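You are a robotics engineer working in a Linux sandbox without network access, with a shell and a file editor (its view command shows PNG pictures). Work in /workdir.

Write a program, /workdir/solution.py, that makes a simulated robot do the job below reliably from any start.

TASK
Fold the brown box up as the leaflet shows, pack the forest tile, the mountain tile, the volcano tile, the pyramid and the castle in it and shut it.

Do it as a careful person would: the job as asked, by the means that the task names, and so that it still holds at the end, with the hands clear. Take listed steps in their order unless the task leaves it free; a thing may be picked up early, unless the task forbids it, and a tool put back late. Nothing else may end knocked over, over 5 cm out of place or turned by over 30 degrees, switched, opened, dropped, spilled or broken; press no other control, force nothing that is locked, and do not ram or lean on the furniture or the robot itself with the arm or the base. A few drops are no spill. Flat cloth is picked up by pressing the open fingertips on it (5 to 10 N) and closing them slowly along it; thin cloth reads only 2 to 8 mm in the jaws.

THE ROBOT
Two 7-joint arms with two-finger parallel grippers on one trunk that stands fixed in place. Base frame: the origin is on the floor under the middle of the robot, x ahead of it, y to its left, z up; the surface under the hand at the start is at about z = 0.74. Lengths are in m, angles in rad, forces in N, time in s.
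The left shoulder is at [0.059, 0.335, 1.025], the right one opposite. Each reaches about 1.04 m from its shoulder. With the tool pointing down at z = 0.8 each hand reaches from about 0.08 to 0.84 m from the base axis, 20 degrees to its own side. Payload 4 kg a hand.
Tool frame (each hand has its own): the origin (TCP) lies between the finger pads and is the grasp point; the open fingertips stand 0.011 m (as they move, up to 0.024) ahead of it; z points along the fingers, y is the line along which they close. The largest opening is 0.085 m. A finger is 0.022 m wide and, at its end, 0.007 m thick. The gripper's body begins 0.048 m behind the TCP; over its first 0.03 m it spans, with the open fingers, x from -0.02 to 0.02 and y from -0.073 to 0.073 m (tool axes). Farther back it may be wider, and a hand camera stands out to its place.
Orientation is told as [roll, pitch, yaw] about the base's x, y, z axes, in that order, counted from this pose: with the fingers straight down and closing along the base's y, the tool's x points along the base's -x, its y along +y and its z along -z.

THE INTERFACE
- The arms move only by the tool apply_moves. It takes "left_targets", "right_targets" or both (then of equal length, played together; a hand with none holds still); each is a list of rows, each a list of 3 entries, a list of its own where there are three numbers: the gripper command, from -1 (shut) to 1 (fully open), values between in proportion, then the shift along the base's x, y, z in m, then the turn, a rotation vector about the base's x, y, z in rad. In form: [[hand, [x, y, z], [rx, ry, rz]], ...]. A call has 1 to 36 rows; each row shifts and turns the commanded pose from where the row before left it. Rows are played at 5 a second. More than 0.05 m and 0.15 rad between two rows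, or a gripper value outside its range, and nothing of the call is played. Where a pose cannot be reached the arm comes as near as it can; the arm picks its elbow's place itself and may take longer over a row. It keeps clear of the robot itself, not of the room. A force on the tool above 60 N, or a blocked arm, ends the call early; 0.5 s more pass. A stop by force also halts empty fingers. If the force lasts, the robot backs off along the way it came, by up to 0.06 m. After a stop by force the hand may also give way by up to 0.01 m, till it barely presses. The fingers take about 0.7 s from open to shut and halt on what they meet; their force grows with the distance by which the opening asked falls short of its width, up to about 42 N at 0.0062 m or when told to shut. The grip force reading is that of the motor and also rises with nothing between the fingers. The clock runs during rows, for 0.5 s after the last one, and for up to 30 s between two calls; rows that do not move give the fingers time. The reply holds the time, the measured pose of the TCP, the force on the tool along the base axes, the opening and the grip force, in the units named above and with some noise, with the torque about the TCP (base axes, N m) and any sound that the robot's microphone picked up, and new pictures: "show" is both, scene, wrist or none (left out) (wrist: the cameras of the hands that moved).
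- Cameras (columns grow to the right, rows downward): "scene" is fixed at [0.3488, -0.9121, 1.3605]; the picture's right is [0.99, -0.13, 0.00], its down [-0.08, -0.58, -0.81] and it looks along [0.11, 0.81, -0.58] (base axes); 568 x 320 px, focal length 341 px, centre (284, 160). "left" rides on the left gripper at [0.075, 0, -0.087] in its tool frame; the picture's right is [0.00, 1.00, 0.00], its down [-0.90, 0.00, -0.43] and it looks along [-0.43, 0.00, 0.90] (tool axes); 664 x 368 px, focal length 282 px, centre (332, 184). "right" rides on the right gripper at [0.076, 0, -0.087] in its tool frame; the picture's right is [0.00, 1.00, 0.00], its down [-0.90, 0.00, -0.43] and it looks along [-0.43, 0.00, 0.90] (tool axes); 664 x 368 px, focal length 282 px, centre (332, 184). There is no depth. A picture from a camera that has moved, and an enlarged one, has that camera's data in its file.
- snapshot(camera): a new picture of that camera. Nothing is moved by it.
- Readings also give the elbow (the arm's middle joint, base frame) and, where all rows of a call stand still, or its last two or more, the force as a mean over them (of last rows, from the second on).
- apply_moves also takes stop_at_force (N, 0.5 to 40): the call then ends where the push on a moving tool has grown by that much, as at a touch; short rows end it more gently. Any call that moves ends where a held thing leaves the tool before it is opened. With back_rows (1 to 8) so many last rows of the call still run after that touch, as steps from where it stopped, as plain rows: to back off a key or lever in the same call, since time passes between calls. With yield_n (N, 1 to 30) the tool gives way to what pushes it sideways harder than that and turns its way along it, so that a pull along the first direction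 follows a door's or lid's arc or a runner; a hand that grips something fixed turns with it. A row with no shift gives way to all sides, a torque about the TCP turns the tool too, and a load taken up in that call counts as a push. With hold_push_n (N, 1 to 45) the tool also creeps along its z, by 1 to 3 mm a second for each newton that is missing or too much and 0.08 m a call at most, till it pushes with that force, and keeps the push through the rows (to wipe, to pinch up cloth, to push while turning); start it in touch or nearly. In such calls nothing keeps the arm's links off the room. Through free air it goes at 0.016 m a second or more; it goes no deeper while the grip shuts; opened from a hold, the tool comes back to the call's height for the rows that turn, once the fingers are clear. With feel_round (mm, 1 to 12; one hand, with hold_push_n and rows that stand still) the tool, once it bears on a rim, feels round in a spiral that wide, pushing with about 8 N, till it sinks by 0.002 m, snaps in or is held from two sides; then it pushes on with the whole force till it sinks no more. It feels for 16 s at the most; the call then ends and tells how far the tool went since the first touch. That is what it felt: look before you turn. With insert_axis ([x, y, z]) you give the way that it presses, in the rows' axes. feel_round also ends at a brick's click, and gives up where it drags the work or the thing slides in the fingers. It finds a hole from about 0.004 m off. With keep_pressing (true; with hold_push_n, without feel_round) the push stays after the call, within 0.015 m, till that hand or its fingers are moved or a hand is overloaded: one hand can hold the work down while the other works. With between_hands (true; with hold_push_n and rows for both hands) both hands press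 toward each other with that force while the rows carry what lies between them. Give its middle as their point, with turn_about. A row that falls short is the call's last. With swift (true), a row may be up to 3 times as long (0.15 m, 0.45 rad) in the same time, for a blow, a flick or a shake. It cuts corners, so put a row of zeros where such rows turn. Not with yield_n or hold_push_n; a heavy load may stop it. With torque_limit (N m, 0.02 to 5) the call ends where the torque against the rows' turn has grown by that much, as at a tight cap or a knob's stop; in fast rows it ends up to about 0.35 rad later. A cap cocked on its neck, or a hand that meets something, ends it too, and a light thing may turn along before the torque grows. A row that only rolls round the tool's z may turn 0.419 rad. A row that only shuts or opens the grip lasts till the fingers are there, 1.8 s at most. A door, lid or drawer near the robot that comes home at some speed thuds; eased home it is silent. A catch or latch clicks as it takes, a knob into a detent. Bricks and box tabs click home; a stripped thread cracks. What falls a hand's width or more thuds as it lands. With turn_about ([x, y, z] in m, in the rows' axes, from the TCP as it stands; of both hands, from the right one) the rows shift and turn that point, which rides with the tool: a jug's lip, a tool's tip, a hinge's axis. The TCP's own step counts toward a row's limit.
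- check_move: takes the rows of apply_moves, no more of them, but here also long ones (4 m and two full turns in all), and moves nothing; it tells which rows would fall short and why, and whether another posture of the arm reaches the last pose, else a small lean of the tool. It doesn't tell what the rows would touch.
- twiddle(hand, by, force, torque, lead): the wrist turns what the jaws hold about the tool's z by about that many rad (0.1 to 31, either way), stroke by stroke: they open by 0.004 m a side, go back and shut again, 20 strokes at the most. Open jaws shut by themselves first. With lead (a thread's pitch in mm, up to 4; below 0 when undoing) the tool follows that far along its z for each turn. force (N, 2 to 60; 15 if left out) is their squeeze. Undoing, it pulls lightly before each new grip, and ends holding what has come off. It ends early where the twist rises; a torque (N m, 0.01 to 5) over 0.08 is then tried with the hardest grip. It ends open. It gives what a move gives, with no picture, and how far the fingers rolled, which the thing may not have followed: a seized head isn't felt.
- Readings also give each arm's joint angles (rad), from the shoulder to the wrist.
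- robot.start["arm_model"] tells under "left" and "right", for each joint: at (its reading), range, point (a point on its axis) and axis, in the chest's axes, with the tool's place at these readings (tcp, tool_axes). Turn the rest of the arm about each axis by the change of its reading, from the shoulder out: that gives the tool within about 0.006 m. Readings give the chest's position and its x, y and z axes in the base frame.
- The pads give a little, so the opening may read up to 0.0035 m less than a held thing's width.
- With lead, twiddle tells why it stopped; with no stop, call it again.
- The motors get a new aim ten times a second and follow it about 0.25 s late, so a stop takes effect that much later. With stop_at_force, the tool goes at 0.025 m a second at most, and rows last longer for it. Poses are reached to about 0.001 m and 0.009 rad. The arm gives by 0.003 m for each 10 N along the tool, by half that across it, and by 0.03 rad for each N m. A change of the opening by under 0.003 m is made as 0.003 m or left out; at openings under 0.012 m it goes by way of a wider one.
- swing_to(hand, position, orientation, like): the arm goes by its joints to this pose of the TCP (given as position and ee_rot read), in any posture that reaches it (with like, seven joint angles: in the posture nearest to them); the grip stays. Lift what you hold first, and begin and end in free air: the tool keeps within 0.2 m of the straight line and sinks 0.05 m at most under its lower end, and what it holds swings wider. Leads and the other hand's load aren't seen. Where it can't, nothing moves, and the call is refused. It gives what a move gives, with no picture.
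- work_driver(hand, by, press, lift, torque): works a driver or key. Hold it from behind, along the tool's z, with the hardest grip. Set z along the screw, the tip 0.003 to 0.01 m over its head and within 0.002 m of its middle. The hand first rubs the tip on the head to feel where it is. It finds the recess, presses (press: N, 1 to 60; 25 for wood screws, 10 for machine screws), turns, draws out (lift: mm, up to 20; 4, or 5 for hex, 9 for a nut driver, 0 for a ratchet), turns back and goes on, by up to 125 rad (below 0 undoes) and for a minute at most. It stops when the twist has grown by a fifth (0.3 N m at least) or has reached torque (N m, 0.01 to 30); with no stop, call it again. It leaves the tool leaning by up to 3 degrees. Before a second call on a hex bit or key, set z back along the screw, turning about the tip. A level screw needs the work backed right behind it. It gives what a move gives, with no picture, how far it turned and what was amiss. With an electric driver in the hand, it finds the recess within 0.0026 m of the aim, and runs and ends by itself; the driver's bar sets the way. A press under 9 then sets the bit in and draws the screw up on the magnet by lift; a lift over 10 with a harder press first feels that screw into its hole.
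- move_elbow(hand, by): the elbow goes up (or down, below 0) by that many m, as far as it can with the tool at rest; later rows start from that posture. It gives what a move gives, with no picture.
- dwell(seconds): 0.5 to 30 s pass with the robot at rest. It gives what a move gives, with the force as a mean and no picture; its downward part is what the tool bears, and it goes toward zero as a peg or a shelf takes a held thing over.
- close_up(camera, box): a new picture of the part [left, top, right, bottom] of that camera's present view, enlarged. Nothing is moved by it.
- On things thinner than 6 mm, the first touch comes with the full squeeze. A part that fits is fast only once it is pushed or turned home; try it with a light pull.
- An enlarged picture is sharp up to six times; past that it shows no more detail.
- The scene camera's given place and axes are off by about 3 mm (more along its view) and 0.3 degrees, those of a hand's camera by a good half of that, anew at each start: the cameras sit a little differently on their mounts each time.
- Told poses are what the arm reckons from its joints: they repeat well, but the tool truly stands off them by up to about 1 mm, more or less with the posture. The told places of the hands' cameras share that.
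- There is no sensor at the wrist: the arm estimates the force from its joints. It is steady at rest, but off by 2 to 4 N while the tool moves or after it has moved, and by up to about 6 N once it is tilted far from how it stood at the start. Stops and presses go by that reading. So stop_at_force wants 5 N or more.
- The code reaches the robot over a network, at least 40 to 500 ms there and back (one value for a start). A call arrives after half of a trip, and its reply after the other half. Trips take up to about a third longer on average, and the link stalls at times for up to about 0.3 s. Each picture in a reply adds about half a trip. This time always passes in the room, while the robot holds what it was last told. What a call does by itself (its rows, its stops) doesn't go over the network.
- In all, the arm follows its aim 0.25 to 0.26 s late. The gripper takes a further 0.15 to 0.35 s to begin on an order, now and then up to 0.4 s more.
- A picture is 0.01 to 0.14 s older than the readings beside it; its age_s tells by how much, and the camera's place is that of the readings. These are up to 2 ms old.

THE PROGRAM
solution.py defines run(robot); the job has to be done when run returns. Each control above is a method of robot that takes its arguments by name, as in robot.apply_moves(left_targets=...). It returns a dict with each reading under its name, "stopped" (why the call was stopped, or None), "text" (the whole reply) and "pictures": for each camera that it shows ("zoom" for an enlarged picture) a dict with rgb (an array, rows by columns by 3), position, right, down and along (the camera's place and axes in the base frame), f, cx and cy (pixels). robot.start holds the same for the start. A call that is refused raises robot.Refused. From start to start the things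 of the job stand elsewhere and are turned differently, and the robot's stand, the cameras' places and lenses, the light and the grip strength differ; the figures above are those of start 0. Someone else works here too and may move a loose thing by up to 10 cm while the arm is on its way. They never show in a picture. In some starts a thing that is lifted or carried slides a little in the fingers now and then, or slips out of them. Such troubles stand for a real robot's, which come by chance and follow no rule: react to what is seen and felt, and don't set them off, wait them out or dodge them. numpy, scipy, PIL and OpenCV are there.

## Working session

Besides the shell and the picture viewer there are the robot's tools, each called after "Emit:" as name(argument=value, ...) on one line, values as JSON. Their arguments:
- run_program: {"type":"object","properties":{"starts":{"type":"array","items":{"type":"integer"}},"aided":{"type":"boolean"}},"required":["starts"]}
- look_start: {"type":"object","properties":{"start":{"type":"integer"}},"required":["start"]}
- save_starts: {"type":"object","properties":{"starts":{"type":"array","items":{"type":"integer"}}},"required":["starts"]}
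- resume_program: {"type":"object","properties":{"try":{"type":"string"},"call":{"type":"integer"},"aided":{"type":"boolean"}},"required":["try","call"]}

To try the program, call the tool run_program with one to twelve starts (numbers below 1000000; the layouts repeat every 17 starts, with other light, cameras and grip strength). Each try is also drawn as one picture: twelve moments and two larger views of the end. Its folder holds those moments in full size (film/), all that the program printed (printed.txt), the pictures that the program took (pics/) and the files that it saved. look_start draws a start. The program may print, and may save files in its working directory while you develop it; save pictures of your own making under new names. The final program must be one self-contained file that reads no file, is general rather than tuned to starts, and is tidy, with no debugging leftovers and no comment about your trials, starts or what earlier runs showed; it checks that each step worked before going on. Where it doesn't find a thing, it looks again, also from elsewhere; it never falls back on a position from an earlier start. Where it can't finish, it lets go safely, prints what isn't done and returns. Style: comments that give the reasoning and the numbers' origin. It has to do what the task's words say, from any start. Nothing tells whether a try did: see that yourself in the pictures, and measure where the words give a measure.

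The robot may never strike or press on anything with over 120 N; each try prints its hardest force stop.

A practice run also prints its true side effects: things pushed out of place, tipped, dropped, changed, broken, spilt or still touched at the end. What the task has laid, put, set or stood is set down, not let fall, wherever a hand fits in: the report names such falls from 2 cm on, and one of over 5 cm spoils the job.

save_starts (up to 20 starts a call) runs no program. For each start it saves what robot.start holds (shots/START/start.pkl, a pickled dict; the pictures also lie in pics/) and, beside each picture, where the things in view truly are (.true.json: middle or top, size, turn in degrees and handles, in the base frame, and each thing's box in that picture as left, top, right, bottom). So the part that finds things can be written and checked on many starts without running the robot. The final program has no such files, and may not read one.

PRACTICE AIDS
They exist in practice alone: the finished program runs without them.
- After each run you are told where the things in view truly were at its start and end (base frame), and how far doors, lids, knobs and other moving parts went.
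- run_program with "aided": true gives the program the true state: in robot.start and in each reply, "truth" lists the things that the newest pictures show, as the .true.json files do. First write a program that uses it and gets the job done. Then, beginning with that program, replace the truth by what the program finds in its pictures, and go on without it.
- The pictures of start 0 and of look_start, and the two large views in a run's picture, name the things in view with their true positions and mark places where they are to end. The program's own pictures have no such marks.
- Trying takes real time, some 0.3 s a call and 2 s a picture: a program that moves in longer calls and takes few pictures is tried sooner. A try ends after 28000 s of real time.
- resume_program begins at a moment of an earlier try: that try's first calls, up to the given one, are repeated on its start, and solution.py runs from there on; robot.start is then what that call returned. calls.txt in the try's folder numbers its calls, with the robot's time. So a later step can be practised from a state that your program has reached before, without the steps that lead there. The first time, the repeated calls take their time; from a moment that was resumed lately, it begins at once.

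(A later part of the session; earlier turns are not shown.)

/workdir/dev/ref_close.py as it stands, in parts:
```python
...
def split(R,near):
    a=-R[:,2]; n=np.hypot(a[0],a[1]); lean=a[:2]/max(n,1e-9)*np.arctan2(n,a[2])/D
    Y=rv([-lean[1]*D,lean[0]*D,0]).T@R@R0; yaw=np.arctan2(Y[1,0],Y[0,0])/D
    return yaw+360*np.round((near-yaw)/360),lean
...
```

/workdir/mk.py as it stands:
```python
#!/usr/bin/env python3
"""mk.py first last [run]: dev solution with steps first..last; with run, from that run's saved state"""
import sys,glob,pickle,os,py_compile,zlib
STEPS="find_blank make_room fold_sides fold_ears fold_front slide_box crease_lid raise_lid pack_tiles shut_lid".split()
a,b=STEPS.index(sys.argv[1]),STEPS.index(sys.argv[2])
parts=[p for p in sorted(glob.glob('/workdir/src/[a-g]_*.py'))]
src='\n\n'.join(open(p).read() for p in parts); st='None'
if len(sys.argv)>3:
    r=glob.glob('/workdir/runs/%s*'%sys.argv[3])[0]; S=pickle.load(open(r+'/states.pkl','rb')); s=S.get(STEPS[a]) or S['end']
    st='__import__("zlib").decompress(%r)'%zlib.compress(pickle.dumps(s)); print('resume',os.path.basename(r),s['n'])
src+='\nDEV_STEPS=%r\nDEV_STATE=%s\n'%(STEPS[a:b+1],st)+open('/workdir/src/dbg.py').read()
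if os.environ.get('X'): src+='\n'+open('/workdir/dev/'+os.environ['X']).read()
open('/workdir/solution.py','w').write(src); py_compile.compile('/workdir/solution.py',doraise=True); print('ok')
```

Emit:
run_program(starts=[207,354,8], aided=true)

```text
start 207: the program ran to its end; ended at 85 s after 46 calls; force stops 0; side effects: none; picture: runs/087_start207/film.png
truly, at the start (base frame, m): brown box middle [0.468, -0.114, 0.741], turned 145.0 degrees; forest tile middle [0.54, 0.227, 0.756], turned 10.0 degrees; brown box inside top [0.467, -0.115, 0.743], turned 145.0 degrees; mountain tile middle [0.457, 0.212, 0.756], turned 10.0 degrees; volcano tile middle [0.373, 0.197, 0.756], turned 10.0 degrees; pyramid middle [0.515, 0.141, 0.756], turned 10.0 degrees; castle middle [0.426, 0.125, 0.756], turned 10.0 degrees; tile board middle [0.464, 0.173, 0.743], turned 100.0 degrees; brown box front wall middle [0.528, -0.026, 0.741], turned to -0.0 degrees (shut 90.0, open 0.0); brown box right side middle [0.368, -0.045, 0.741], turned to 0.0 degrees (shut 90.0, open 0.0); brown box wall top middle [0.544, -0.003, 0.741], turned to -0.0 degrees (shut 90.0, open 0.0); brown box right front ear middle [0.429, 0.043, 0.741], turned to -0.0 degrees (shut 90.0, open 0.0); brown box inner wall middle [0.56, 0.019, 0.741], turned to -0.0 degrees (shut 90.0, open 0.0); brown box back wall middle [0.407, -0.201, 0.741], turned to -0.0 degrees (shut 90.0, open 0.0); brown box right back ear middle [0.308, -0.132, 0.741], turned to 0.0 degrees (shut 90.0, open 0.0); brown box left side middle [0.567, -0.183, 0.741], turned to 0.0 degrees (shut 90.0, open 0.0)
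truly, at the end (base frame, m): brown box middle [0.48, -0.154, 0.742], turned 180.0 degrees; forest tile middle [0.54, 0.227, 0.756], turned 10.0 degrees; brown box inside top [0.48, -0.156, 0.743], turned 180.0 degrees; mountain tile middle [0.457, 0.212, 0.756], turned 10.0 degrees; volcano tile middle [0.373, 0.197, 0.756], turned 10.0 degrees; pyramid middle [0.515, 0.141, 0.756], turned 10.0 degrees; castle middle [0.426, 0.125, 0.756], turned 10.0 degrees; brown box lid middle [0.48, -0.361, 0.742], turned to 0.0 degrees (shut 90.0, open 0.0); brown box front wall middle [0.481, -0.048, 0.742], turned to 0.0 degrees (shut 90.0, open 0.0); brown box wall top middle [0.481, -0.02, 0.742], turned to -0.1 degrees (shut 90.0, open 0.0); brown box lid flap middle [0.479, -0.458, 0.742], turned to -0.0 degrees (shut 90.0, open 0.0); brown box inner wall middle [0.481, 0.007, 0.742], turned to 0.1 degrees (shut 90.0, open 0.0); brown box back wall middle [0.48, -0.26, 0.741], turned to 0.0 degrees (shut 90.0, open 0.0); brown box left front ear middle [0.602, -0.047, 0.742], turned to 0.0 degrees (shut 90.0, open 0.0); brown box left lid wing middle [0.59, -0.365, 0.742], turned to 0.1 degrees (shut 90.0, open 0.0); brown box right lid wing middle [0.369, -0.364, 0.742], turned to 0.1 degrees (shut 90.0, open 0.0)
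truly, parts that move: brown box front wall turns from 90 (shut) to 0 (open) degrees: -0 at the start, -0 to -0 on the way, 0 at the end; brown box right side turns from 90 (shut) to 0 (open) degrees: 0 at the start, 0 to 0 on the way, 0 at the end; brown box wall top turns from 90 (shut) to 0 (open) degrees: -0 at the start, -0.2 to -0 on the way, -0.1 at the end; brown box right front ear turns from 90 (shut) to 0 (open) degrees: -0 at the start, -0 to -0 on the way, 0 at the end; brown box inner wall turns from 90 (shut) to 0 (open) degrees: -0 at the start, -0 to 0.2 on the way, 0.1 at the end; brown box back wall turns from 90 (shut) to 0 (open) degrees: -0 at the start, -0 to -0 on the way, 0 at the end; brown box right back ear turns from 90 (shut) to 0 (open) degrees: 0 at the start, 0 to 0 on the way, 0 at the end; brown box left side turns from 90 (shut) to 0 (open) degrees: 0 at the start, 0 to 0.1 on the way, 0.1 at the end
done t=83 fw 0 wt -0 iw 0 bw 0 lid 0 flap -0 fs 0 ffe 0 fbe 0 fW 0 ns 0 nfe 0 nbe 0 nW 0

start 354: the program ran to its end; ended at 82 s after 47 calls; force stops 0; side effects: none; picture: runs/087_start354/film.png
truly, at the start (base frame, m): brown box middle [0.466, -0.084, 0.741], turned -141.0 degrees; forest tile middle [0.679, 0.21, 0.756], turned -7.0 degrees; brown box inside top [0.467, -0.085, 0.743], turned -141.0 degrees; mountain tile middle [0.595, 0.221, 0.756], turned -7.0 degrees; volcano tile middle [0.511, 0.231, 0.756], turned -7.0 degrees; pyramid middle [0.63, 0.136, 0.756], turned -7.0 degrees; castle middle [0.541, 0.147, 0.756], turned -7.0 degrees; brown box front wall middle [0.399, -0.002, 0.741], turned to -0.0 degrees (shut 90.0, open 0.0); brown box wall top middle [0.381, 0.02, 0.741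], turned to -0.0 degrees (shut 90.0, open 0.0); brown box right front ear middle [0.304, -0.078, 0.741], turned to -0.0 degrees (shut 90.0, open 0.0); brown box inner wall middle [0.364, 0.041, 0.741], turned to -0.0 degrees (shut 90.0, open 0.0); brown box right side middle [0.372, -0.161, 0.741], turned to 0.0 degrees (shut 90.0, open 0.0); brown box left front ear middle [0.491, 0.076, 0.741], turned to -0.0 degrees (shut 90.0, open 0.0); brown box left side middle [0.56, -0.007, 0.741], turned to 0.0 degrees (shut 90.0, open 0.0); tile board middle [0.59, 0.181, 0.743], turned 83.0 degrees; flannel middle [0.676, 0.4, 0.756], its own corners [[0.792, 0.45, 0.741], [0.728, 0.367, 0.741], [0.598, 0.331, 0.741], [0.602, 0.481, 0.741]], 33% lying open
truly, at the end (base frame, m): brown box middle [0.475, -0.13, 0.742], turned -179.0 degrees; forest tile middle [0.679, 0.21, 0.756], turned -7.0 degrees; brown box inside top [0.475, -0.132, 0.743], turned -179.0 degrees; volcano tile middle [0.511, 0.231, 0.756], turned -7.0 degrees; pyramid middle [0.63, 0.136, 0.756], turned -7.0 degrees; castle middle [0.541, 0.147, 0.756], turned -7.0 degrees; brown box lid middle [0.478, -0.337, 0.741], turned to -0.0 degrees (shut 90.0, open 0.0); brown box front wall middle [0.474, -0.024, 0.742], turned to 0.0 degrees (shut 90.0, open 0.0); brown box wall top middle [0.473, 0.004, 0.742], turned to -0.1 degrees (shut 90.0, open 0.0); brown box inner wall middle [0.473, 0.032, 0.742], turned to 0.1 degrees (shut 90.0, open 0.0); brown box lid flap middle [0.479, -0.434, 0.741], turned to 0.0 degrees (shut 90.0, open 0.0); brown box back wall middle [0.476, -0.236, 0.741], turned to 0.0 degrees (shut 90.0, open 0.0); brown box left front ear middle [0.595, -0.021, 0.742], turned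 to 0.0 degrees (shut 90.0, open 0.0); brown box right lid wing middle [0.367, -0.342, 0.742], turned to 0.1 degrees (shut 90.0, open 0.0); brown box left lid wing middle [0.589, -0.339, 0.742], turned to 0.1 degrees (shut 90.0, open 0.0); brown box left side middle [0.596, -0.128, 0.742], turned to 0.1 degrees (shut 90.0, open 0.0)
truly, parts that move: brown box front wall turns from 90 (shut) to 0 (open) degrees: -0 at the start, -0 to -0 on the way, 0 at the end; brown box wall top turns from 90 (shut) to 0 (open) degrees: -0 at the start, -0.2 to -0 on the way, -0.1 at the end; brown box right front ear turns from 90 (shut) to 0 (open) degrees: -0 at the start, -0 to -0 on the way, 0 at the end; brown box inner wall turns from 90 (shut) to 0 (open) degrees: -0 at the start, -0 to 0.2 on the way, 0.1 at the end; brown box right side turns from 90 (shut) to 0 (open) degrees: 0 at the start, 0 to 0 on the way, 0 at the end; brown box left front ear turns from 90 (shut) to 0 (open) degrees: -0 at the start, -0 to -0 on the way, 0 at the end; brown box left side turns from 90 (shut) to 0 (open) degrees: 0 at the start, 0 to 0.1 on the way, 0.1 at the end; brown box back wall turns from 90 (shut) to 0 (open) degrees: -0 at the start, -0 to -0 on the way, 0 at the end
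done t=81 fw 0 wt -0 iw 0 bw 0 lid -0 flap 0 fs 0 ffe 0 fW 0 ns 0 nfe 0 nbe 0 nW 0

start 8: the program ran to its end; ended at 56 s after 36 calls; force stops 0; side effects: none; picture: runs/087_start8/film.png
truly, at the start (base frame, m): brown box middle [0.462, -0.129, 0.741], turned 174.0 degrees; forest tile middle [0.596, 0.245, 0.756], turned 3.0 degrees; brown box inside top [0.462, -0.13, 0.743], turned 174.0 degrees; mountain tile middle [0.512, 0.24, 0.756], turned 3.0 degrees; volcano tile middle [0.427, 0.236, 0.756], turned 3.0 degrees; pyramid middle [0.561, 0.163, 0.756], turned 3.0 degrees; castle middle [0.471, 0.158, 0.756], turned 3.0 degrees; brown box front wall middle [0.473, -0.023, 0.741], turned to -0.0 degrees (shut 90.0, open 0.0); brown box wall top middle [0.476, 0.005, 0.741], turned to -0.0 degrees (shut 90.0, open 0.0); brown box right side middle [0.342, -0.116, 0.741], turned to 0.0 degrees (shut 90.0, open 0.0); brown box inner wall middle [0.479, 0.032, 0.741], turned to -0.0 degrees (shut 90.0, open 0.0); brown box right front ear middle [0.353, -0.009, 0.741], turned to -0.0 degrees (shut 90.0, open 0.0); brown box left side middle [0.583, -0.141, 0.741], turned to 0.0 degrees (shut 90.0, open 0.0); brown box back wall middle [0.451, -0.234, 0.741], turned to -0.0 degrees (shut 90.0, open 0.0); tile board middle [0.514, 0.2, 0.743], turned 93.0 degrees; brown box left front ear middle [0.594, -0.034, 0.741], turned to -0.0 degrees (shut 90.0, open 0.0)
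truly, at the end (base frame, m): brown box middle [0.474, -0.129, 0.742], turned 180.0 degrees; brown box inside top [0.474, -0.131, 0.743], turned 180.0 degrees; mountain tile middle [0.512, 0.24, 0.756], turned 3.0 degrees; volcano tile middle [0.427, 0.236, 0.756], turned 3.0 degrees; brown box lid middle [0.473, -0.336, 0.742], turned to 0.0 degrees (shut 90.0, open 0.0); brown box front wall middle [0.475, -0.023, 0.742], turned to 0.0 degrees (shut 90.0, open 0.0); brown box wall top middle [0.475, 0.005, 0.742], turned to -0.1 degrees (shut 90.0, open 0.0); brown box inner wall middle [0.476, 0.032, 0.741], turned to 0.1 degrees (shut 90.0, open 0.0); brown box lid flap middle [0.472, -0.433, 0.742], turned to -0.0 degrees (shut 90.0, open 0.0); brown box back wall middle [0.474, -0.235, 0.741], turned to 0.0 degrees (shut 90.0, open 0.0); brown box left lid wing middle [0.584, -0.34, 0.742], turned to 0.1 degrees (shut 90.0, open 0.0); brown box left front ear middle [0.596, -0.023, 0.742], turned to 0.0 degrees (shut 90.0, open 0.0); brown box right lid wing middle [0.362, -0.339, 0.742], turned to 0.1 degrees (shut 90.0, open 0.0); brown box left side middle [0.596, -0.13, 0.742], turned to 0.0 degrees (shut 90.0, open 0.0); brown box right front ear middle [0.354, -0.021, 0.742], turned to 0.0 degrees (shut 90.0, open 0.0); brown box right side middle [0.353, -0.128, 0.742], turned to 0.0 degrees (shut 90.0, open 0.0)
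truly, parts that move: brown box front wall turns from 90 (shut) to 0 (open) degrees: -0 at the start, -0 to -0 on the way, 0 at the end; brown box wall top turns from 90 (shut) to 0 (open) degrees: -0 at the start, -0.1 to -0 on the way, -0.1 at the end; brown box right side turns from 90 (shut) to 0 (open) degrees: 0 at the start, 0 to 0 on the way, 0 at the end; brown box inner wall turns from 90 (shut) to 0 (open) degrees: -0 at the start, -0 to 0.2 on the way, 0.1 at the end; brown box right front ear turns from 90 (shut) to 0 (open) degrees: -0 at the start, -0 to -0 on the way, 0 at the end; brown box left side turns from 90 (shut) to 0 (open) degrees: 0 at the start, 0 to 0 on the way, 0 at the end; brown box back wall turns from 90 (shut) to 0 (open) degrees: -0 at the start, -0 to -0 on the way, 0 at the end; brown box left front ear turns from 90 (shut) to 0 (open) degrees: -0 at the start, -0 to -0 on the way, 0 at the end
done t=55 fw 0 wt -0 iw 0 bw 0 lid 0 flap -0 fs 0 ffe 0 fbe 0 fW 0 ns 0 nfe 0 nbe 0 nW 0
```

```bash
cd /workdir; grep -h "swing_to\|GAP\|WRIST" runs/087_*/log.txt; ./mk.py find_blank shut_lid
```

```text
   #1 swing_to left [ 3.1 10.7 -1.4 82.7  0.4 86.6 85.4] 
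   #1 swing_to left [ 4.5 10.6  0.6 82.9 -0.3 86.5 86.2] 
     #13 WRIST l [16.6 -1.3 -6.1]
   #1 swing_to left [ 2.6 10.6 -2.1 83.   0.4 86.3 85.3] 
ok
```

Emit:
run_program(starts=[208], aided=true)

```text
start 208: the program ran to its end; ended at 883 s after 367 calls; force stops 0; side effects: none; picture: runs/088_start208/film.png
truly, at the start (base frame, m): brown box middle [0.57, -0.207, 0.741], turned -157.0 degrees; forest tile middle [0.476, 0.101, 0.756], turned -178.0 degrees; brown box inside top [0.571, -0.209, 0.743], turned -157.0 degrees; mountain tile middle [0.561, 0.104, 0.756], turned -178.0 degrees; volcano tile middle [0.646, 0.107, 0.756], turned -178.0 degrees; pyramid middle [0.513, 0.183, 0.756], turned -178.0 degrees; castle middle [0.603, 0.186, 0.756], turned -178.0 degrees; brown box right side middle [0.459, -0.255, 0.741], turned to 0.0 degrees (shut 90.0, open 0.0); brown box front wall middle [0.529, -0.11, 0.741], turned to -0.0 degrees (shut 90.0, open 0.0); brown box right front ear middle [0.417, -0.156, 0.741], turned to -0.0 degrees (shut 90.0, open 0.0); brown box wall top middle [0.518, -0.084, 0.741], turned to -0.0 degrees (shut 90.0, open 0.0); brown box inner wall middle [0.507, -0.059, 0.741], turned to 0.0 degrees (shut 90.0, open 0.0); brown box back wall middle [0.612, -0.305, 0.741], turned to -0.0 degrees (shut 90.0, open 0.0); brown box right back ear middle [0.501, -0.352, 0.741], turned to 0.0 degrees (shut 90.0, open 0.0); brown box left side middle [0.682, -0.16, 0.741], turned to 0.0 degrees (shut 90.0, open 0.0); brown box left front ear middle [0.639, -0.061, 0.741], turned to -0.0 degrees (shut 90.0, open 0.0)
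truly, at the end (base frame, m): brown box middle [0.571, -0.089, 0.741], turned -177.0 degrees; brown box inside top [0.571, -0.091, 0.743], turned -177.0 degrees; brown box wall top middle [0.566, -0.011, 0.791], turned to 89.8 degrees (shut 90.0, open 0.0); brown box lid middle [0.571, -0.094, 0.787], turned to 92.1 degrees (shut 90.0, open 0.0); brown box inner wall middle [0.567, -0.015, 0.766], turned to 89.4 degrees (shut 90.0, open 0.0); brown box front wall middle [0.566, -0.008, 0.766], turned to 89.4 degrees (shut 90.0, open 0.0); brown box lid flap middle [0.567, -0.021, 0.764], turned to 96.9 degrees (shut 90.0, open 0.0); brown box back wall middle [0.575, -0.171, 0.766], turned to 90.5 degrees (shut 90.0, open 0.0); brown box right lid wing middle [0.478, -0.097, 0.768], turned to 87.8 degrees (shut 90.0, open 0.0); brown box right side middle [0.474, -0.095, 0.766], turned to 89.5 degrees (shut 90.0, open 0.0); brown box left lid wing middle [0.663, -0.087, 0.768], turned to 87.8 degrees (shut 90.0, open 0.0); brown box left side middle [0.667, -0.084, 0.766], turned to 89.5 degrees (shut 90.0, open 0.0); brown box left front ear middle [0.634, -0.007, 0.766], turned to 89.6 degrees (shut 90.0, open 0.0); tile board middle [0.56, 0.144, 0.743], turned -88.0 degrees; box leaflet middle [0.948, -0.196, 0.873], turned -87.0 degrees
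truly, parts that move: brown box right side turns from 90 (shut) to 0 (open) degrees: 0 at the start, 0 to 146.8 on the way, 89.5 at the end; brown box front wall turns from 90 (shut) to 0 (open) degrees: -0 at the start, -0.2 to 90.6 on the way, 89.4 at the end; brown box right front ear turns from 90 (shut) to 0 (open) degrees: -0 at the start, -28.1 to 147.7 on the way, 89.6 at the end; brown box wall top turns from 90 (shut) to 0 (open) degrees: -0 at the start, -0.1 to 91 on the way, 89.8 at the end; brown box inner wall turns from 90 (shut) to 0 (open) degrees: 0 at the start, 0 to 128.5 on the way, 89.4 at the end; brown box back wall turns from 90 (shut) to 0 (open) degrees: -0 at the start, -0.2 to 90.5 on the way, 90.5 at the end; brown box right back ear turns from 90 (shut) to 0 (open) degrees: 0 at the start, -28.1 to 147.6 on the way, 90 at the end; brown box left side turns from 90 (shut) to 0 (open) degrees: 0 at the start, 0 to 145.6 on the way, 89.5 at the end
done t=881 fw 89 wt 90 iw 89 bw 90 lid 92 flap 97 fs 90 ffe 90 fbe 90 fW 88 ns 89 nfe 90 nbe 90 nW 88
```

```bash
cd /workdir; cat src/e_tiles.py src/f_lid.py
```

```text
# ---------------------------------------------------------------------------------------------
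# The tiles: hexagons, 47 mm across the flats, on a base 11 mm thick

# log(red / green) and log(blue / green) of each tile's rim at its palest, against the table's grey
TILES = {"forest tile": (-0.3, -0.35), "mountain tile": (0.02, 0), "volcano tile": (0.6, -0.07),
         "pyramid": (0.17, -0.58), "castle": (-0.13, 0.3)}
WOOD_AND_CARD = (0.24, -0.32)
FLATS, BASE, BOARD = 47, 11, 6
OPEN = 64               # 8 mm to spare on each side, and still narrow enough to fit between tiles
CLEAR_HEXAGON = 0.08    # a tile's sides score 0.09 to 0.18, anything else less
# Two, one and two, from the back: 6 mm apart, with room for the opened fingers at the sides and
# 9 mm at the front, where the lid's flap comes down.
SLOTS = [(37, -47), (-37, -47), (0, -7.5), (37, 32), (-37, 32)]
RAISED = {"back wall": 3, "lid": 3}     # how far the raised lid may sag between two looks


def hexagons(view, middle, span, height):
    """{name: (strength, Frame)} of the best hexagon of each tile's colour around a point.

    The picture is laid out on the plane of the tiles' tops, `height` above the table. A Frame's
    yaw is the normal of two flats.
    """
    cell = 1.5
    steps = np.arange(-span, span, cell)
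    x, y = np.meshgrid(middle[0] + steps, middle[1] + steps)
    pixels = view.project(np.dstack([x, y, np.full(x.shape, TABLE + height)]))
    colour = cv2.GaussianBlur(np.log(sample(view.rgb, pixels) + 1), (0, 0), 0.8)
    clear = cv2.erode(sample(view.clear, pixels), np.ones((5, 5)))
    down, right = np.gradient(colour, axis=(0, 1))

    def shifted(image, offset):
        move = np.float32([[1, 0, -offset[0] / cell], [0, 1, -offset[1] / cell]])
        return cv2.warpAffine(image, move, image.shape[::-1])

    # A hexagon is as strong as its weaker sides, which rules out corners and straight edges.
    sides = {}
    for a in range(0, 180, 5):
        normal, along = np.array([cos(a), sin(a)]), np.array([-sin(a), cos(a)])
        across, lengthwise = (np.linalg.norm(right * d[0] + down * d[1], axis=-1) for d in (normal, along))
        edge = (np.clip(across - lengthwise, 0, 0.2) * clear).astype(np.float32)
        edge = np.mean([shifted(edge, along * s) for s in range(-10, 11, 4)], 0)
        sides[a] = [np.log(shifted(edge, normal * k * FLATS / 2) + 0.003) for k in SIDE]
    strength = np.exp([np.mean(sides[a] + sides[a + 60] + sides[a + 120], 0) for a in range(0, 60, 5)])

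    cast = np.log(np.median(view.rgb[view.card <= np.percentile(view.card, 5)], 0))
    tint = (colour - cast)[..., [0, 2]] - (colour - cast)[..., 1:2]
    nearest = np.argmin([np.sum((tint - t) ** 2, -1) for t in (*TILES.values(), WOOD_AND_CARD)], 0)
    radius = np.hypot(*np.mgrid[-16:17, -16:17]) * cell
    ring = ((radius > 19) & (radius < 23)).astype(np.float32)
    shares = [cv2.filter2D((nearest == k) * clear, -1, ring / ring.sum()) for k in range(len(TILES))]
    found = {}
    for k, name in enumerate(TILES):
        # The volcano's cone and the castle's walls are grey too, so colour outvotes grey.
        others = np.max(shares[:k] + shares[k + 1:], 0)
        own = (shares[k] > 0.7) & (others < 0.15) if name == "mountain tile" else shares[k] > 0.3
        yaw, row, column = np.unravel_index(np.argmax(strength * own), strength.shape)
        found[name] = (strength * own)[yaw, row, column], Frame(x[row, column], y[row, column], 5 * yaw)
    return found


def inside(box, tile):
    return bool(np.all(abs(box.local([tile.x, tile.y, 0])[:2]) < [80, 65]))


def find_tile(job, name):
    """Look the table over from above, the board first. Notes every tile that is seen on the way."""
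    box = job.box
    for x, y, yaw in ((520, 230, 90), (box.x, box.y + 70, 90), (380, 300, 90), (620, 230, 90),
                      (480, 200, 180), (400, 130, 90), (620, 110, 90)):
        pose = Frame(x, y, yaw).pose([0, 0, 290], 0, (20, 0), 85)
        seen = hexagons(job.views_from({"left": pose})[0], (x, y - 50), 330, BOARD + BASE)
        job.tiles.update({n: tile for n, (strength, tile) in seen.items()
                          if strength > CLEAR_HEXAGON and n not in job.packed})
        if name in job.tiles:
            return
    raise Trouble(f"the {name} was not found")


def tile_grip(tile, surface, opening=0):
    """The left hand on two flats of a tile that lies on `surface`, 1.5 mm clear of that.

    It leans away from its camera, which gives the camera a view from above, keeps it off the
    raised lid and lengthens the reach.
    """
    return tile.pose([0, 0, surface + 4.3], 0, (14, 0), FLATS).opened(opening)


def slot_frame(box, slot):
    """How a tile lies in a slot: with two flats along the side walls."""
    return Frame(*box.world([*slot, 0])[:2], box.yaw + 90)


def finger_room(job, name, q):
    """How far the fingers at q stay from the other tiles and from the walls of the box."""
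    balls = hand_balls(q)
    local = job.box.local(balls[:, :3])
    to_wall = abs(np.max(abs(local[:, :2] - [0, -1]) - [96.5, 79], 1)) - 2
    room = [np.hypot(to_wall, np.maximum(local[:, 2] - 53, 0))]
    for other, tile in job.tiles.items():
        if other != name:
            flats = np.array([[cos(a), sin(a), 0] for a in (0, 60, 120)])
            to_side = abs(tile.local(balls[:, :3]) @ flats.T).max(1) - FLATS / 2
            room.append(np.hypot(np.maximum(to_side, 0), np.maximum(local[:, 2] - BOARD - BASE, 0)))
    # The balls are 4.5 mm fatter than the fingers.
    return np.min(room - balls[:, 3]) + 4.5


def best_flats(job, name):
    """The tile, turned to the pair of flats that the hand gets at best; None if it gets at none."""
    tile, best = job.tiles[name], (0, None)
    for yaw in np.arange(20 + (tile.yaw - 110) % 60, 260, 60):
        turned = Frame(tile.x, tile.y, yaw)
        q = tile_grip(turned, CARD, OPEN)
        score = min(finger_room(job, name, q), 6) * np.clip(reach_margin("left", q.wrist) / 15, 0, 1)
        best = max(best, (score * (1 - abs(yaw - 90) / 1000), turned), key=lambda pair: pair[0])
    return best[1]


def see_tile(job, name, tile):
    """Look for a tile from straight above the grip on `tile`. Returns its Frame, or None."""
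    surface = CARD if inside(job.box, tile) else BOARD
    q = tile_grip(tile, surface, OPEN)
    view = job.views_from({"left": q.moved(-90 * q.R[:, 2])})[0]
    strength, seen = hexagons(view, (tile.x, tile.y), 160, surface + BASE)[name]
    return seen if strength > CLEAR_HEXAGON else None


def pick_tile(job, name):
    """Take a tile where it was last seen. Returns False if it wasn't there or wasn't caught."""
    rig = job.rig
    for _ in range(4):
        tile = best_flats(job, name)
        seen = tile and see_tile(job, name, tile)
        if not seen:
            return False
        job.tiles[name] = seen
        if np.hypot(seen.x - tile.x, seen.y - tile.y) < 20:
            break
    tile = Frame(seen.x, seen.y, tile.yaw + wrap(seen.yaw - 90 - tile.yaw, 60))
    # Down until the fingertips feel what the tile lies on; they get 3.5 mm longer as they shut.
    rig.travel({"left": tile_grip(tile, 60, OPEN)})
    rig.move({"left": tile_grip(tile, -14, OPEN)}, step=6, rest=0, stop_at_force=6)
    surface = rig.pose("left").p[2] - tile_grip(tile, -5).p[2]
    if surface < BOARD + 5:
        rig.travel({"left": tile_grip(tile, surface, OPEN)}, step=6)
        rig.move({"left": tile_grip(tile, surface)}, rest=4)
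        if abs(rig.width("left") - FLATS) < 4:
            return True
        rig.move({"left": tile_grip(tile, surface, OPEN)}, rest=3)
    return False


def carry(job, way, **options):
    """Take the tile along a way. Returns whether it is still in the hand."""
    stopped = job.rig.move({"left": way}, carrying=True, **options)
    return "left the tool" not in (stopped or "") and job.rig.width("left") > FLATS - 10


def place_tile(job, name, slot):
    """Bring the held tile over the front wall and set it down by touch. Returns whether it held."""
    rig, wall = job.rig, 62
    # Low over the other tiles, so that a tile that slips has not far to fall.
    height = wall if job.box.local(rig.aim["left"].tip)[1] < 125 else 34
    gate = tile_grip(slot_frame(job.box, (slot[0], 135)), height)
    if not carry(job, rig.over("left", gate, height + 4.3), step=25):
        return False
    for _ in range(3):
        job.look(beside(job.box), RAISED)
        place = slot_frame(job.box, slot + job.sighting)
        if not (carry(job, rig.over("left", tile_grip(place, wall), wall + 4.3), step=25)
                and carry(job, tile_grip(place, -10), step=5, rest=0, stop_at_force=5)):
            return False
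        down = rig.pose("left").p[2] - tile_grip(place, 0).p[2]
        # Any higher than on another tile, it has come down on a wall: the box was moved.
        if down < 30:
            rig.move({"left": tile_grip(place, down + 1, FLATS + 6)}, rest=4)
            job.tiles[name] = place
            return True
        if not carry(job, rig.over("left", gate.at_height(wall + 4.3), wall + 4.3), step=25):
            return False
    raise Trouble(f"the {name} could not be set down in the box")


def pack_tile(job, name):
    """Bring a tile into the next free slot; one that slips is looked for and taken again."""
    rig = job.rig
    free = [slot for slot in SLOTS if slot not in job.packed.values()]
    for _ in range(8):
        if name not in job.tiles:
            find_tile(job, name)
        tile = job.tiles[name]
        if inside(job.box, tile):
            misses = np.linalg.norm(job.box.local([tile.x, tile.y, 0])[:2] - job.sighting - free, axis=1)
            if misses.min() < 6 or not best_flats(job, name):
                job.packed[name] = free[np.argmin(misses)]
                return
        placed = pick_tile(job, name) and place_tile(job, name, free[0])
        job.lift("left", 90)
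        if placed:
            job.tiles[name] = see_tile(job, name, job.tiles[name]) or job.tiles[name]
        else:
            del job.tiles[name]
        rig.travel({"left": rig.over("left", tile_grip(slot_frame(job.box, (0, 150)), 100, OPEN), 100)})
    raise Trouble(f"the {name} could not be packed")


def pack_tiles(job):
    """Pack the tiles in the order in which the task names them."""
    # While the left hand carries, only the right camera can watch the box. Either camera may err
    # by 4 mm, so the two are compared first, and the middle is taken.
    job.look(beside(job.box), RAISED)
    far = job.box
    if job.look(from_front(far), RAISED) < 10:
        job.sighting = far.local([job.box.x, job.box.y, 0])[:2] / 2
    for name in TILES:
        if name not in job.packed:
            pack_tile(job, name)
# ---------------------------------------------------------------------------------------------
# The lid

def heading(a):
    """The way out along a panel of the lid's chain that has turned up by a from flat."""
    return np.array([0, -cos(a), sin(a)])


def lid_point(back, lid, r, inward=-CARD / 2):
    """The point r along the lid from its hinge, at these angles of the back wall and the lid."""
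    return (np.array([0, -81.5, CARD / 2]) + 48.5 * heading(back) + r * heading(back + lid)
            + inward * heading(back + lid + 90))


def wing_flap(box, k):
    return Flap(box, "right", (k * 92, -196), (k, 0), 40, -270, 60)


def lid_flap(box):
    return Flap(box, "right", (0, -283), (0, -1), 41, -180, 46)


def lid_spot(box):
    """The left hand on the flat lid, leaning forward to leave the wings and the flap free."""
    return box.pose([0, -163, CARD], 180, (0, 38), 0, (0, 4))


def middle_spot(box):
    """The left hand on the floor, with its camera over the front wall, out of the lid's swing."""
    return box.pose([0, 22, CARD], 270, (6, 30), 0, (7, 11))


def over_lid(box, u=0):
    """The right camera over the flat lid."""
    return {"right": box.pose([u, -270, 150], -270)}


def before_flap(box):
    """From behind, the raised flap would be seen against the lid, brown on brown."""
    return {"right": box.pose([0, -235, 140], -90, opening=85)}


def beside(box):
    """The right camera sees past the raised lid into the box, and leaves the left hand room."""
    return {"right": box.pose([-150, -140, 225], -90, (0, -33))}


def across(box):
    """Each camera hangs over one side wall, where a wing that is out shows against the table."""
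    return {"right": box.pose([60, -90, 215], -180, (-15, -10)),
            "left": box.pose([-60, 70, 215], 0, (15, 10))}


def flap_grip(box, back, opening=0):
    """The right hand astride the flap; as the wall rises it pulls a little, to keep the lid straight."""
    lid = min(back / 2, 8)
    a = back + lid + min(box.angles["flap"], 100) - 3
    return box.pose(lid_point(back, lid, 153 + lid / 2, 0) + 14 * heading(a), -180, (0, a - 90), opening)


def behind_lid(box, back, r, lid=8):
    """The shut right hand on the outside of the lid, laid back so that only its tip touches."""
    return box.pose(lid_point(back, lid, r), -180, (0, -50), 0, (0, 7))


def fork(box, back, lid, wing):
    """The open right hand astride the far corner: one finger on the lid, the other on the wing.

    The hand is set askew so that the second fingertip stands well out on the wing. It stands up
    as the lid comes over, but less than the lid, to stay clear of the table.
    """
    opening, askew = 80, 21
    lean = (11, np.interp(back + lid, [55, 90, 135, 180], [-55, -35, 0, 20]))
    span = opening * Pose([0, 0, 0], askew - 90, lean).R[:, 1]
    depth = span @ heading(back + lid + 90) - CARD / 2
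    u = 92 + (CARD / 2 + depth * cos(wing)) / sin(wing) - span[0]
    return box.pose(lid_point(back, lid, 92) + [u, 0, 0], askew - 270, lean, opening,
                    about_z(askew)[:2, :2] @ [-opening / 2, 11])


def prod(box, back, lid, wing):
    """The shut left hand on the near wing, 27 mm from its hinge."""
    u = 92 + CARD / 2 / sin(wing) + 27 * cos(wing)
    return box.pose(lid_point(back, lid, 108, 27 * sin(wing)) - [u, 0, 0], 0, (-18, 22), 0, (11, 7))


def on_lid(box, lid, r):
    """The shut right hand on top of the lid, r from its hinge, with the back wall upright."""
    return box.pose(lid_point(90, lid, r) + [10, 0, 0], -270, (0, -20), 0, (0, -11))


def on_flap(box, lid, flap):
    """The shut left hand, laid forward, on the outside of the flap, 20 mm from its hinge."""
    p = lid_point(90, lid, 153, 0) + 20 * heading(90 + lid + flap) - CARD / 2 * heading(180 + lid + flap)
    return box.pose(p - [20, 0, 0], 180, (0, 50), 0, (0, -7))


def packing_poses(box):
    """The poses of the second half of the job that are nearest to and farthest from the shoulders."""
    return [("left", lid_spot(box)), ("left", wall_grip(box)), ("left", on_flap(box, 74, 70)),
            ("left", prod(box, 58, 27, 100)), ("left", tile_grip(slot_frame(box, SLOTS[0]), CARD)),
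            ("right", wing_flap(box, -1).pad(50, 0)), ("right", wing_flap(box, 1).pad(50, 0)),
            ("right", lid_flap(box).behind(172)), ("right", behind_lid(box, 2, 190, 4)),
            ("right", fork(box, 25, 15, 45)), ("right", fork(box, 90, 63, 100))]


def slide_box(job):
    """With its front rolled up the box is shorter: bring it to where the left hand gets at its back."""
    area = [(-150, -280), (-100, -345), (100, -345), (165, -280), (165, 125), (-150, 125)]
    drag(job, area, packing_poses, lambda box: box.pose([0, 12, CARD], 90, (0, 26), 0, (0, 10)))


def crease_lid(job):
    """Crease the wings and the flap while the lid lies flat and can be held down."""
    job.hold("left", lid_spot, 32, over_lid)
    for k, side in SIDE.items():
        # From over the lid's middle, a wing's edge would show at one place at 0 and 50 degrees.
        crease(job, f"{side} wing", lambda box: wing_flap(box, k), lambda box: over_lid(box, 75 * k),
               (45, 55), 98, 2, push=14)
    crease(job, "flap", lid_flap, before_flap, (94, 99), 170, 1, stiffness=7)
    job.stand(over_lid(job.box))
    job.lift("left")


def lift_by_flap(job):
    """Break the back wall's crease, with the flap as a handle.

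    The lid's own crease has to stay whole until then: once broken, it would take all the bend.
    """
    rig, box = job.rig, job.box
    rig.travel({"right": rig.over("right", flap_grip(box, 0, 40).at_height(60), 100)})
    if not rig.move({"right": flap_grip(box, 0, 40)}, step=20, rest=0, stop_at_force=10):
        rig.move({"right": flap_grip(box, 0)}, rest=3)
        if 0.8 < rig.width("right") < 6:
            rig.move({"right": [flap_grip(box, back) for back in range(2, 45, 3)]}, step=12)
            rig.dwell(3)
            rig.move({"right": [flap_grip(box, back) for back in (32, 22, 13)]}, step=12, rest=0)
        rig.move({"right": rig.aim["right"].opened(40)}, rest=3)
    q = rig.aim["right"]
    rig.travel({"right": q.moved(-60 * q.R[:, 2])})


def push_back_wall(job):
    """With a fingertip under the lid's end, bring the wall up to square and go on to crease the lid.

    Later, with no hand left to hold it, the box would slide away before that crease gave.
    """
    rig, box = job.rig, job.box
    start = max(box.angles["back wall"] + box.angles["lid"] - 16, 2)
    rig.travel({"right": rig.over("right", behind_lid(box, start, 190, 4), 225)})
    stroke = ([behind_lid(box, back, 130, 4) for back in np.linspace(start, 75, 8)]
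              + [behind_lid(box, 90, 125, lid) for lid in (12, 24, 36)])
    if not rig.move({"right": stroke}, step=12, stop_at_force=15):
        rig.dwell(10)
    away = rig.aim["right"].moved(box.R @ [0, -240, 40])
    rig.travel({"right": away}, step=25)


def raise_lid(job):
    """The back wall springs back to half, which is just what lets the tiles pass the lid."""
    choices = [{"back wall": back, "lid": lid} for back in range(0, 61, 10) for lid in (0, 15, 30)]
    for _ in range(7):
        if job.box.angles["back wall"] > 32:
            job.lift("left")
            return
        job.hold("left", middle_spot, 28, over_lid)
        job.expect(beside, {"back wall": 10, "lid": 6}, choices)
        if job.box.angles["back wall"] + job.box.angles["lid"] < 9:
            lift_by_flap(job)
        else:
            push_back_wall(job)
        job.check()
    raise Trouble("the back wall does not stay up")


def enter_wings(job):
    """Squeeze both wings past square and bring the lid over until they are between the side walls.

    The two hands push against each other, which also keeps the light box from sliding away.
    """
    rig, box = job.rig, job.box

    def both(states):
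        return {"right": [fork(box, *s) for s in states], "left": [prod(box, *s) for s in states]}

    start = fork(box, box.angles["back wall"] - 20, box.angles["lid"] - 5, 45)
    rig.travel({"right": rig.over("right", start.moved(box.R @ [0, -20, 60]), 225) + [start],
                "left": rig.over("left", box.pose([-170, 0, 170], 0, (-18, 22)), 170)})
    rig.move({"right": [fork(box, 45, 22, 45), fork(box, 58, 27, 45)]}, step=12)
    near = prod(box, 58, 27, 45)
    rig.travel({"left": [near.moved(box.R @ [-15, 0, 30]), near]}, step=20)
    rig.move(both([(58, 27, wing) for wing in (60, 75, 90, 100)]), step=20)
    rig.move(both([(back, lid, 100) for back, lid in (
        (64, 30), (70, 33), (76, 36), (82, 40), (86, 43), (89, 47), (90, 50), (90, 54), (90, 58),
        (90, 63))]), step=30)
    rig.move(both([(90, 63, 50)]), step=8)
    q = rig.aim["right"]
    rig.travel({"left": box.pose([-170, 90, 170], 0, (-18, 22)),
                "right": [q.moved(30 * UP), Pose(q.p + 110 * UP, q.yaw, opening=q.opening)]})
    job.lift("left")


def bear_on_lid(job, r, force):
    """Press the lid down from where the right hand is. Returns its angle, from the hand's height."""
    rig, angles = job.rig, np.arange(40, 100)
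    rig.move({"right": rig.aim["right"]}, rest=25, hold_push_n=force)
    felt = np.interp(-rig.pose("right").p[2], [-on_lid(job.box, a, r).p[2] for a in angles], angles)
    rig.move({"right": rig.aim["right"].moved(30 * UP)}, step=10)
    rig.adopt("right")
    return felt


def tuck_flap(job):
    """Push the flap in as the lid comes down, or at 74 degrees it would land on the front wall.

    The lid is pressed near its hinge: that takes more force, which keeps the box from sliding.
    Returns whether the lid got past that angle.
    """
    rig, box, r = job.rig, job.box, 45
    ready = on_flap(box, 68, 60).moved(box.R @ [0, 30, 60])
    rig.travel({"right": rig.over("right", on_lid(box, 25, r), 170),
                "left": rig.over("left", ready, 170) + [on_flap(box, 68, 60)]})
    rig.move({"right": [on_lid(box, 50, r), on_lid(box, 69, r)]}, step=4)
    rig.move({"right": on_lid(box, 73, r), "left": on_flap(box, 69, 122)}, step=4)
    rig.move({"right": on_lid(box, 79, r), "left": on_flap(box, 77, 120)}, step=3)
    rig.bend("right", on_lid(box, 79, r), limit=14)
    rig.travel({"left": [on_flap(box, 77, 120).moved(box.R @ [0, 50, 30]), ready.at_height(150)]}, step=20)
    felt = bear_on_lid(job, r, 14)
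    for hand in HANDS:
        job.lift(hand, 130)
    return felt > 79


def press_lid(job):
    """Push the lid home at its front. Returns how far it went."""
    job.rig.travel({"right": job.rig.over("right", on_lid(job.box, 72, 115), 130)})
    felt = bear_on_lid(job, 115, 12)
    job.lift("right", 150)
    return felt


def hangs_out(job, name):
    """Whether the last pictures show this panel of the lid outside the walls."""
    views, found = job.seen
    other, found_other = fit_box(views, job.box.folded({name: 55}), {"back wall": 3, "lid": 8, name: 10})
    # The board is as brown as the card, so only a clearly better outline counts.
    return other.angles[name] < 62 and found_other > found + 0.1


def shut_lid(job):
    """With its flap inside, the lid goes to 92 degrees, or to 88 if the flap meets a tile."""
    wings = [f"{side} wing" for side in SIDE.values()]
    choices = [{"back wall": back, "lid": lid, **dict.fromkeys(wings, wing)} for back, lid, wing in (
        (45, 15, 52), (89, 55, 87), (89, 65, 87), (89, 75, 87), (89, 91, 87))]
    for _ in range(6):
        felt, is_open = 0, job.box.angles["back wall"] < 75
        if is_open:
            job.look(beside(job.box), {"back wall": 4, "lid": 4})
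        job.expect(across, {"back wall": 3, "lid": 8}, choices)
        if is_open:
            enter_wings(job)
        elif job.box.angles["lid"] > 80 or tuck_flap(job):
            felt = press_lid(job)
        job.check()
        for name in wings + ["flap"] * bool(78 < felt < 90):
            if job.box.angles["back wall"] >= 75 and hangs_out(job, name):
                raise Trouble(f"the {name} did not go in")
        if felt > 86 and job.box.angles["lid"] > 80:
            return
    raise Trouble("the lid does not stay shut")
```

```bash
cd /workdir; grep "^==" runs/088_start208/log.txt; python3 - <<'E'
for r in ('082_start208','088_start208'):
    L=[l.split() for l in open(f'runs/{r}/calls.txt')]
    s=''
    for i,l in enumerate(L):
        c={'apply_moves':'m','snapshot':'S','dwell':'D','swing_to':'W','move_elbow':'E'}[l[3]]
        if i%50==0: s+='\n%3d %5.0f '%(i+1,float(l[1]))
        s+=c
    print(r,s)
E
ls runs/082_start208/pics | tr '\n' ' '
```

```text
== find_blank #0 t=0
== make_room #14 t=29
== fold_sides #34 t=59
== fold_ears #71 t=176
== fold_front #131 t=333
== slide_box #163 t=405
== crease_lid #174 t=426
== raise_lid #223 t=547
== pack_tiles #250 t=637
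== shut_lid #336 t=805
== end #367 t=881
082_start208 
  1     4 mSSmSSmSSmSmSSSSmmmmmmSSmSSmmmmmmSSmmSmmmmSmmmmmmm
 51    97 mmDmmSmSmmmmmmmmDmmSmSmmmmmDmmmmmmmmDmmmmmmmmESmmm
101   256 mSmmmmDmmmmmmmmmmSmmmmSmmmmDmmmmmmmmmmmmmmmmEmmmmm
151   389 mmmmmmmmmmmmSSmSSmmmmmmSSmSSmmmmmmSSmmSmmmSmmmmmmm
201   482 mmmDmmSmmmmmmmmmDmmSmmmmmmmmDmmSmmmmmSmmmmSmmmmDmm
251   604 mmSmmmDmmSmmSmSmmSmSmmmmmmmmmSmSmmmmmmSmmSmmSmmSmm
301   736 SmmSmmmmmmSmSmmmmmDmmmmSmSmmSmSmmmmmmSmSmmmmmmSmSm
351   843 mmmmmSmSmmmmmmSmSmmmmmmSmSmmmmmSmmmmmmSmmSmmmmmmSm
401   940 mmmmmSmmSmmmmmSmmmmmmSmmSmmmmmSmmmmmmSmmSmmmmmSmmm
451  1036 mmmSmSmmmmmmmmmSSmmmmmmmmmmmmmmmmmSS
088_start208 
  1     4 mSSmSSmSSmSmSSSSmmmmmSSmSSmmmmmmSSmmSmmmmSmmmmmmmm
 51    96 mDmmSmSmmmmmmmmDmmSmSmmmmDmmmmmmmmDmmmmmmmmmESmmmm
101   254 SmmmmDmmmmmmmmmmSmmmmSmmmmDmmmmmmmmmmmmmmmmmEmmmmm
151   385 mmmmmmmmmmmSSmSSmmmmmmSSmmSmmmSmmmmmmmmmDmmSmmmmmm
201   492 mmmDmmSmmmmmmmmDmmSmmmmmSmmmmmSmmmmDmmmmSmmmDmmSmm
251   637 SmSmSmSmmmmmSmmmmmmSmmSmmmmmmSmmmmmmSmmSmmmmmSmmmm
301   740 mmSmmSmmmmmSmmmmmmSmmSmmmmmSmmmmmmSmSmmmmmmmmmSSmm
351   845 mmmmmmmmmmmmmmmSS
000_left.json 000_left.png 000_right.json 000_right.png 000_scene.json 000_scene.png 002_left.json 002_left.png 003_right.json 003_right.png 006_left.json 006_left.png 007_right.json 007_right.png 010_left.json 010_left.png 011_right.json 011_right.png 014_left.json 014_left.png 017_left.json 017_left.png 018_right.json 018_right.png 019_left.json 019_left.png 020_right.json 020_right.png 029_left.json 029_left.png 030_right.json 030_right.png 033_left.json 033_left.png 034_right.json 034_right.png 043_left.json 043_left.png 044_right.json 044_right.png 048_right.json 048_right.png 054_right.json 054_right.png 071_right.json 071_right.png 074_right.json 074_right.png 089_right.json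 089_right.png 091_right.json 091_right.png 122_right.json 122_right.png 127_right.json 127_right.png 146_left.json 146_left.png 151_left.json 151_left.png 196_left.json 196_left.png 197_right.json 197_right.png 200_left.json 200_left.png 201_right.json 201_right.png 208_left.json 208_left.png 209_right.json 209_right.png 211_left.json 211_left.png 212_right.json 212_right.png 220_left.json 220_left.png 221_right.json 221_right.png 224_right.json 224_right.png 228_right.json 228_right.png 244_right.json 244_right.png 258_right.json 258_right.png 271_right.json 271_right.png 277_right.json 277_right.png 283_right.json 283_right.png 294_right.json 294_right.png 302_right.json 302_right.png 305_right.json 305_right.png 307_left.json 307_left.png 310_left.json 310_left.png 312_left.json 312_left.png 323_left.json 323_left.png 325_left.json 325_left.png 332_left.json 332_left.png 336_left.json 336_left.png 339_left.json 339_left.png 342_left.json 342_left.png 345_left.json 345_left.png 348_left.json 348_left.png 356_left.json 356_left.png 358_left.json 358_left.png 369_right.json 369_right.png 371_left.json 371_left.png 375_left.json 375_left.png 377_left.json 377_left.png 384_left.json 384_left.png 386_left.json 386_left.png 393_left.json 393_left.png 395_left.json 395_left.png 403_left.json 403_left.png 405_left.json 405_left.png 412_left.json 412_left.png 414_left.json 414_left.png 421_left.json 421_left.png 424_left.json 424_left.png 430_right.json 430_right.png 437_left.json 437_left.png 440_left.json 440_left.png 447_right.json 447_right.png 455_left.json 455_left.png 458_left.json 458_left.png 464_right.json 464_right.png 471_left.json 471_left.png 474_left.json 474_left.png 481_right.json 481_right.png 488_left.json 488_left.png 491_left.json 491_left.png 497_right.json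 497_right.png 504_left.json 504_left.png 507_right.json 507_right.png 517_right.json 517_right.png 518_left.json 518_left.png 537_right.json 537_right.png 538_left.json 538_left.png 
```

View /workdir/runs/082_start208/film.png

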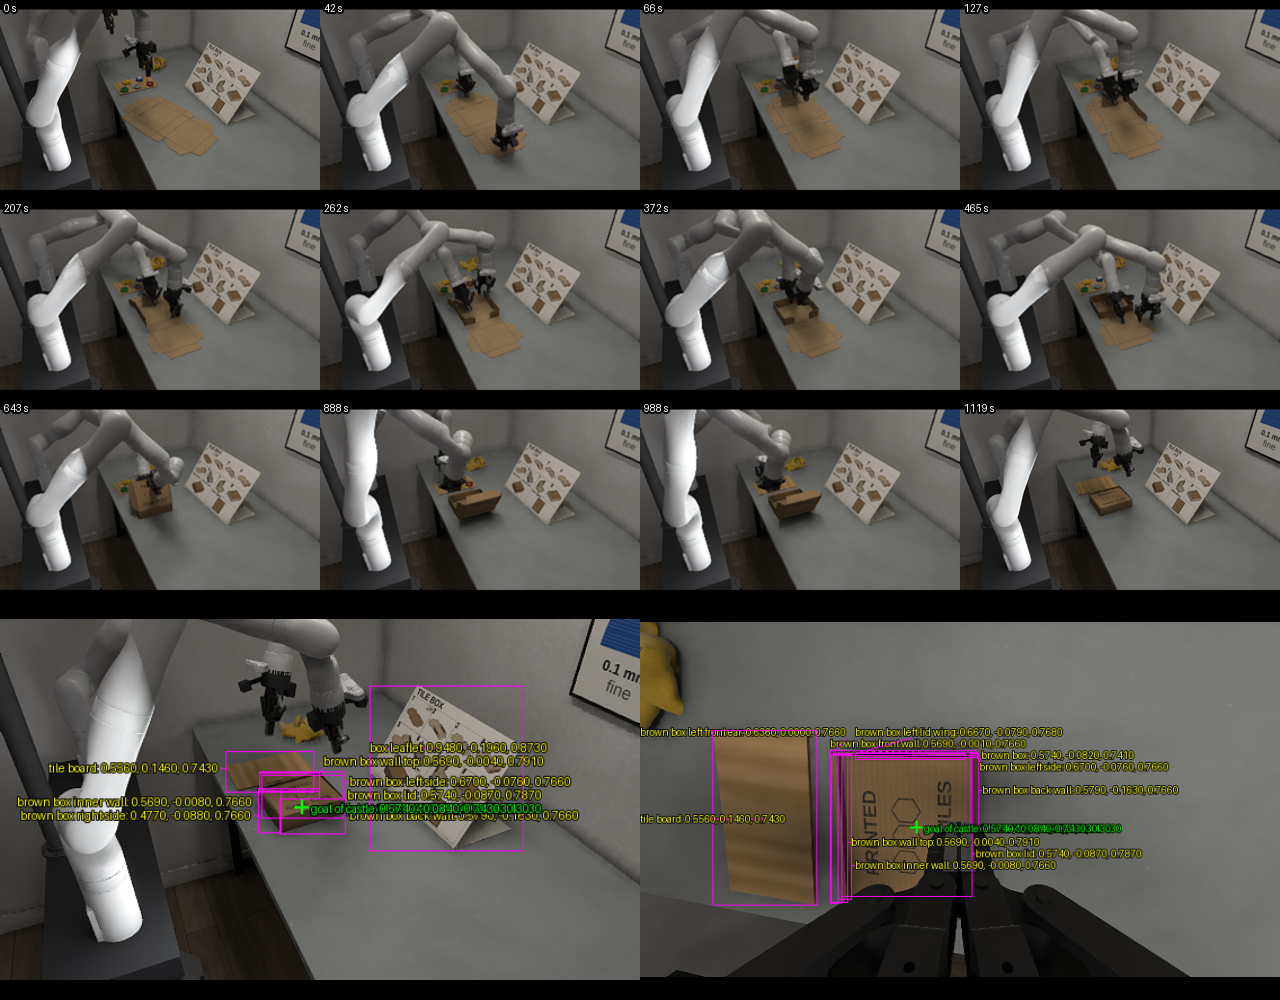

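```bash
cd /workdir; python3 - <<'E'
from PIL import Image, ImageDraw
import glob
fs=[f for f in sorted(glob.glob('runs/082_start208/pics/*.png')) if 310<=int(f.split('/')[-1][:3])<=424]
W,H=443,245
im=Image.new('RGB',(W*4,H*((len(fs)+3)//4)))
for i,f in enumerate(fs):
    p=Image.open(f).resize((W,H)); ImageDraw.Draw(p).text((4,4),f.split('/')[-1],fill=(255,255,0)); im.paste(p,(i%4*W,i//4*H))
im.save('pics/m208.png'); print(len(fs))
E
```

```text
26
```

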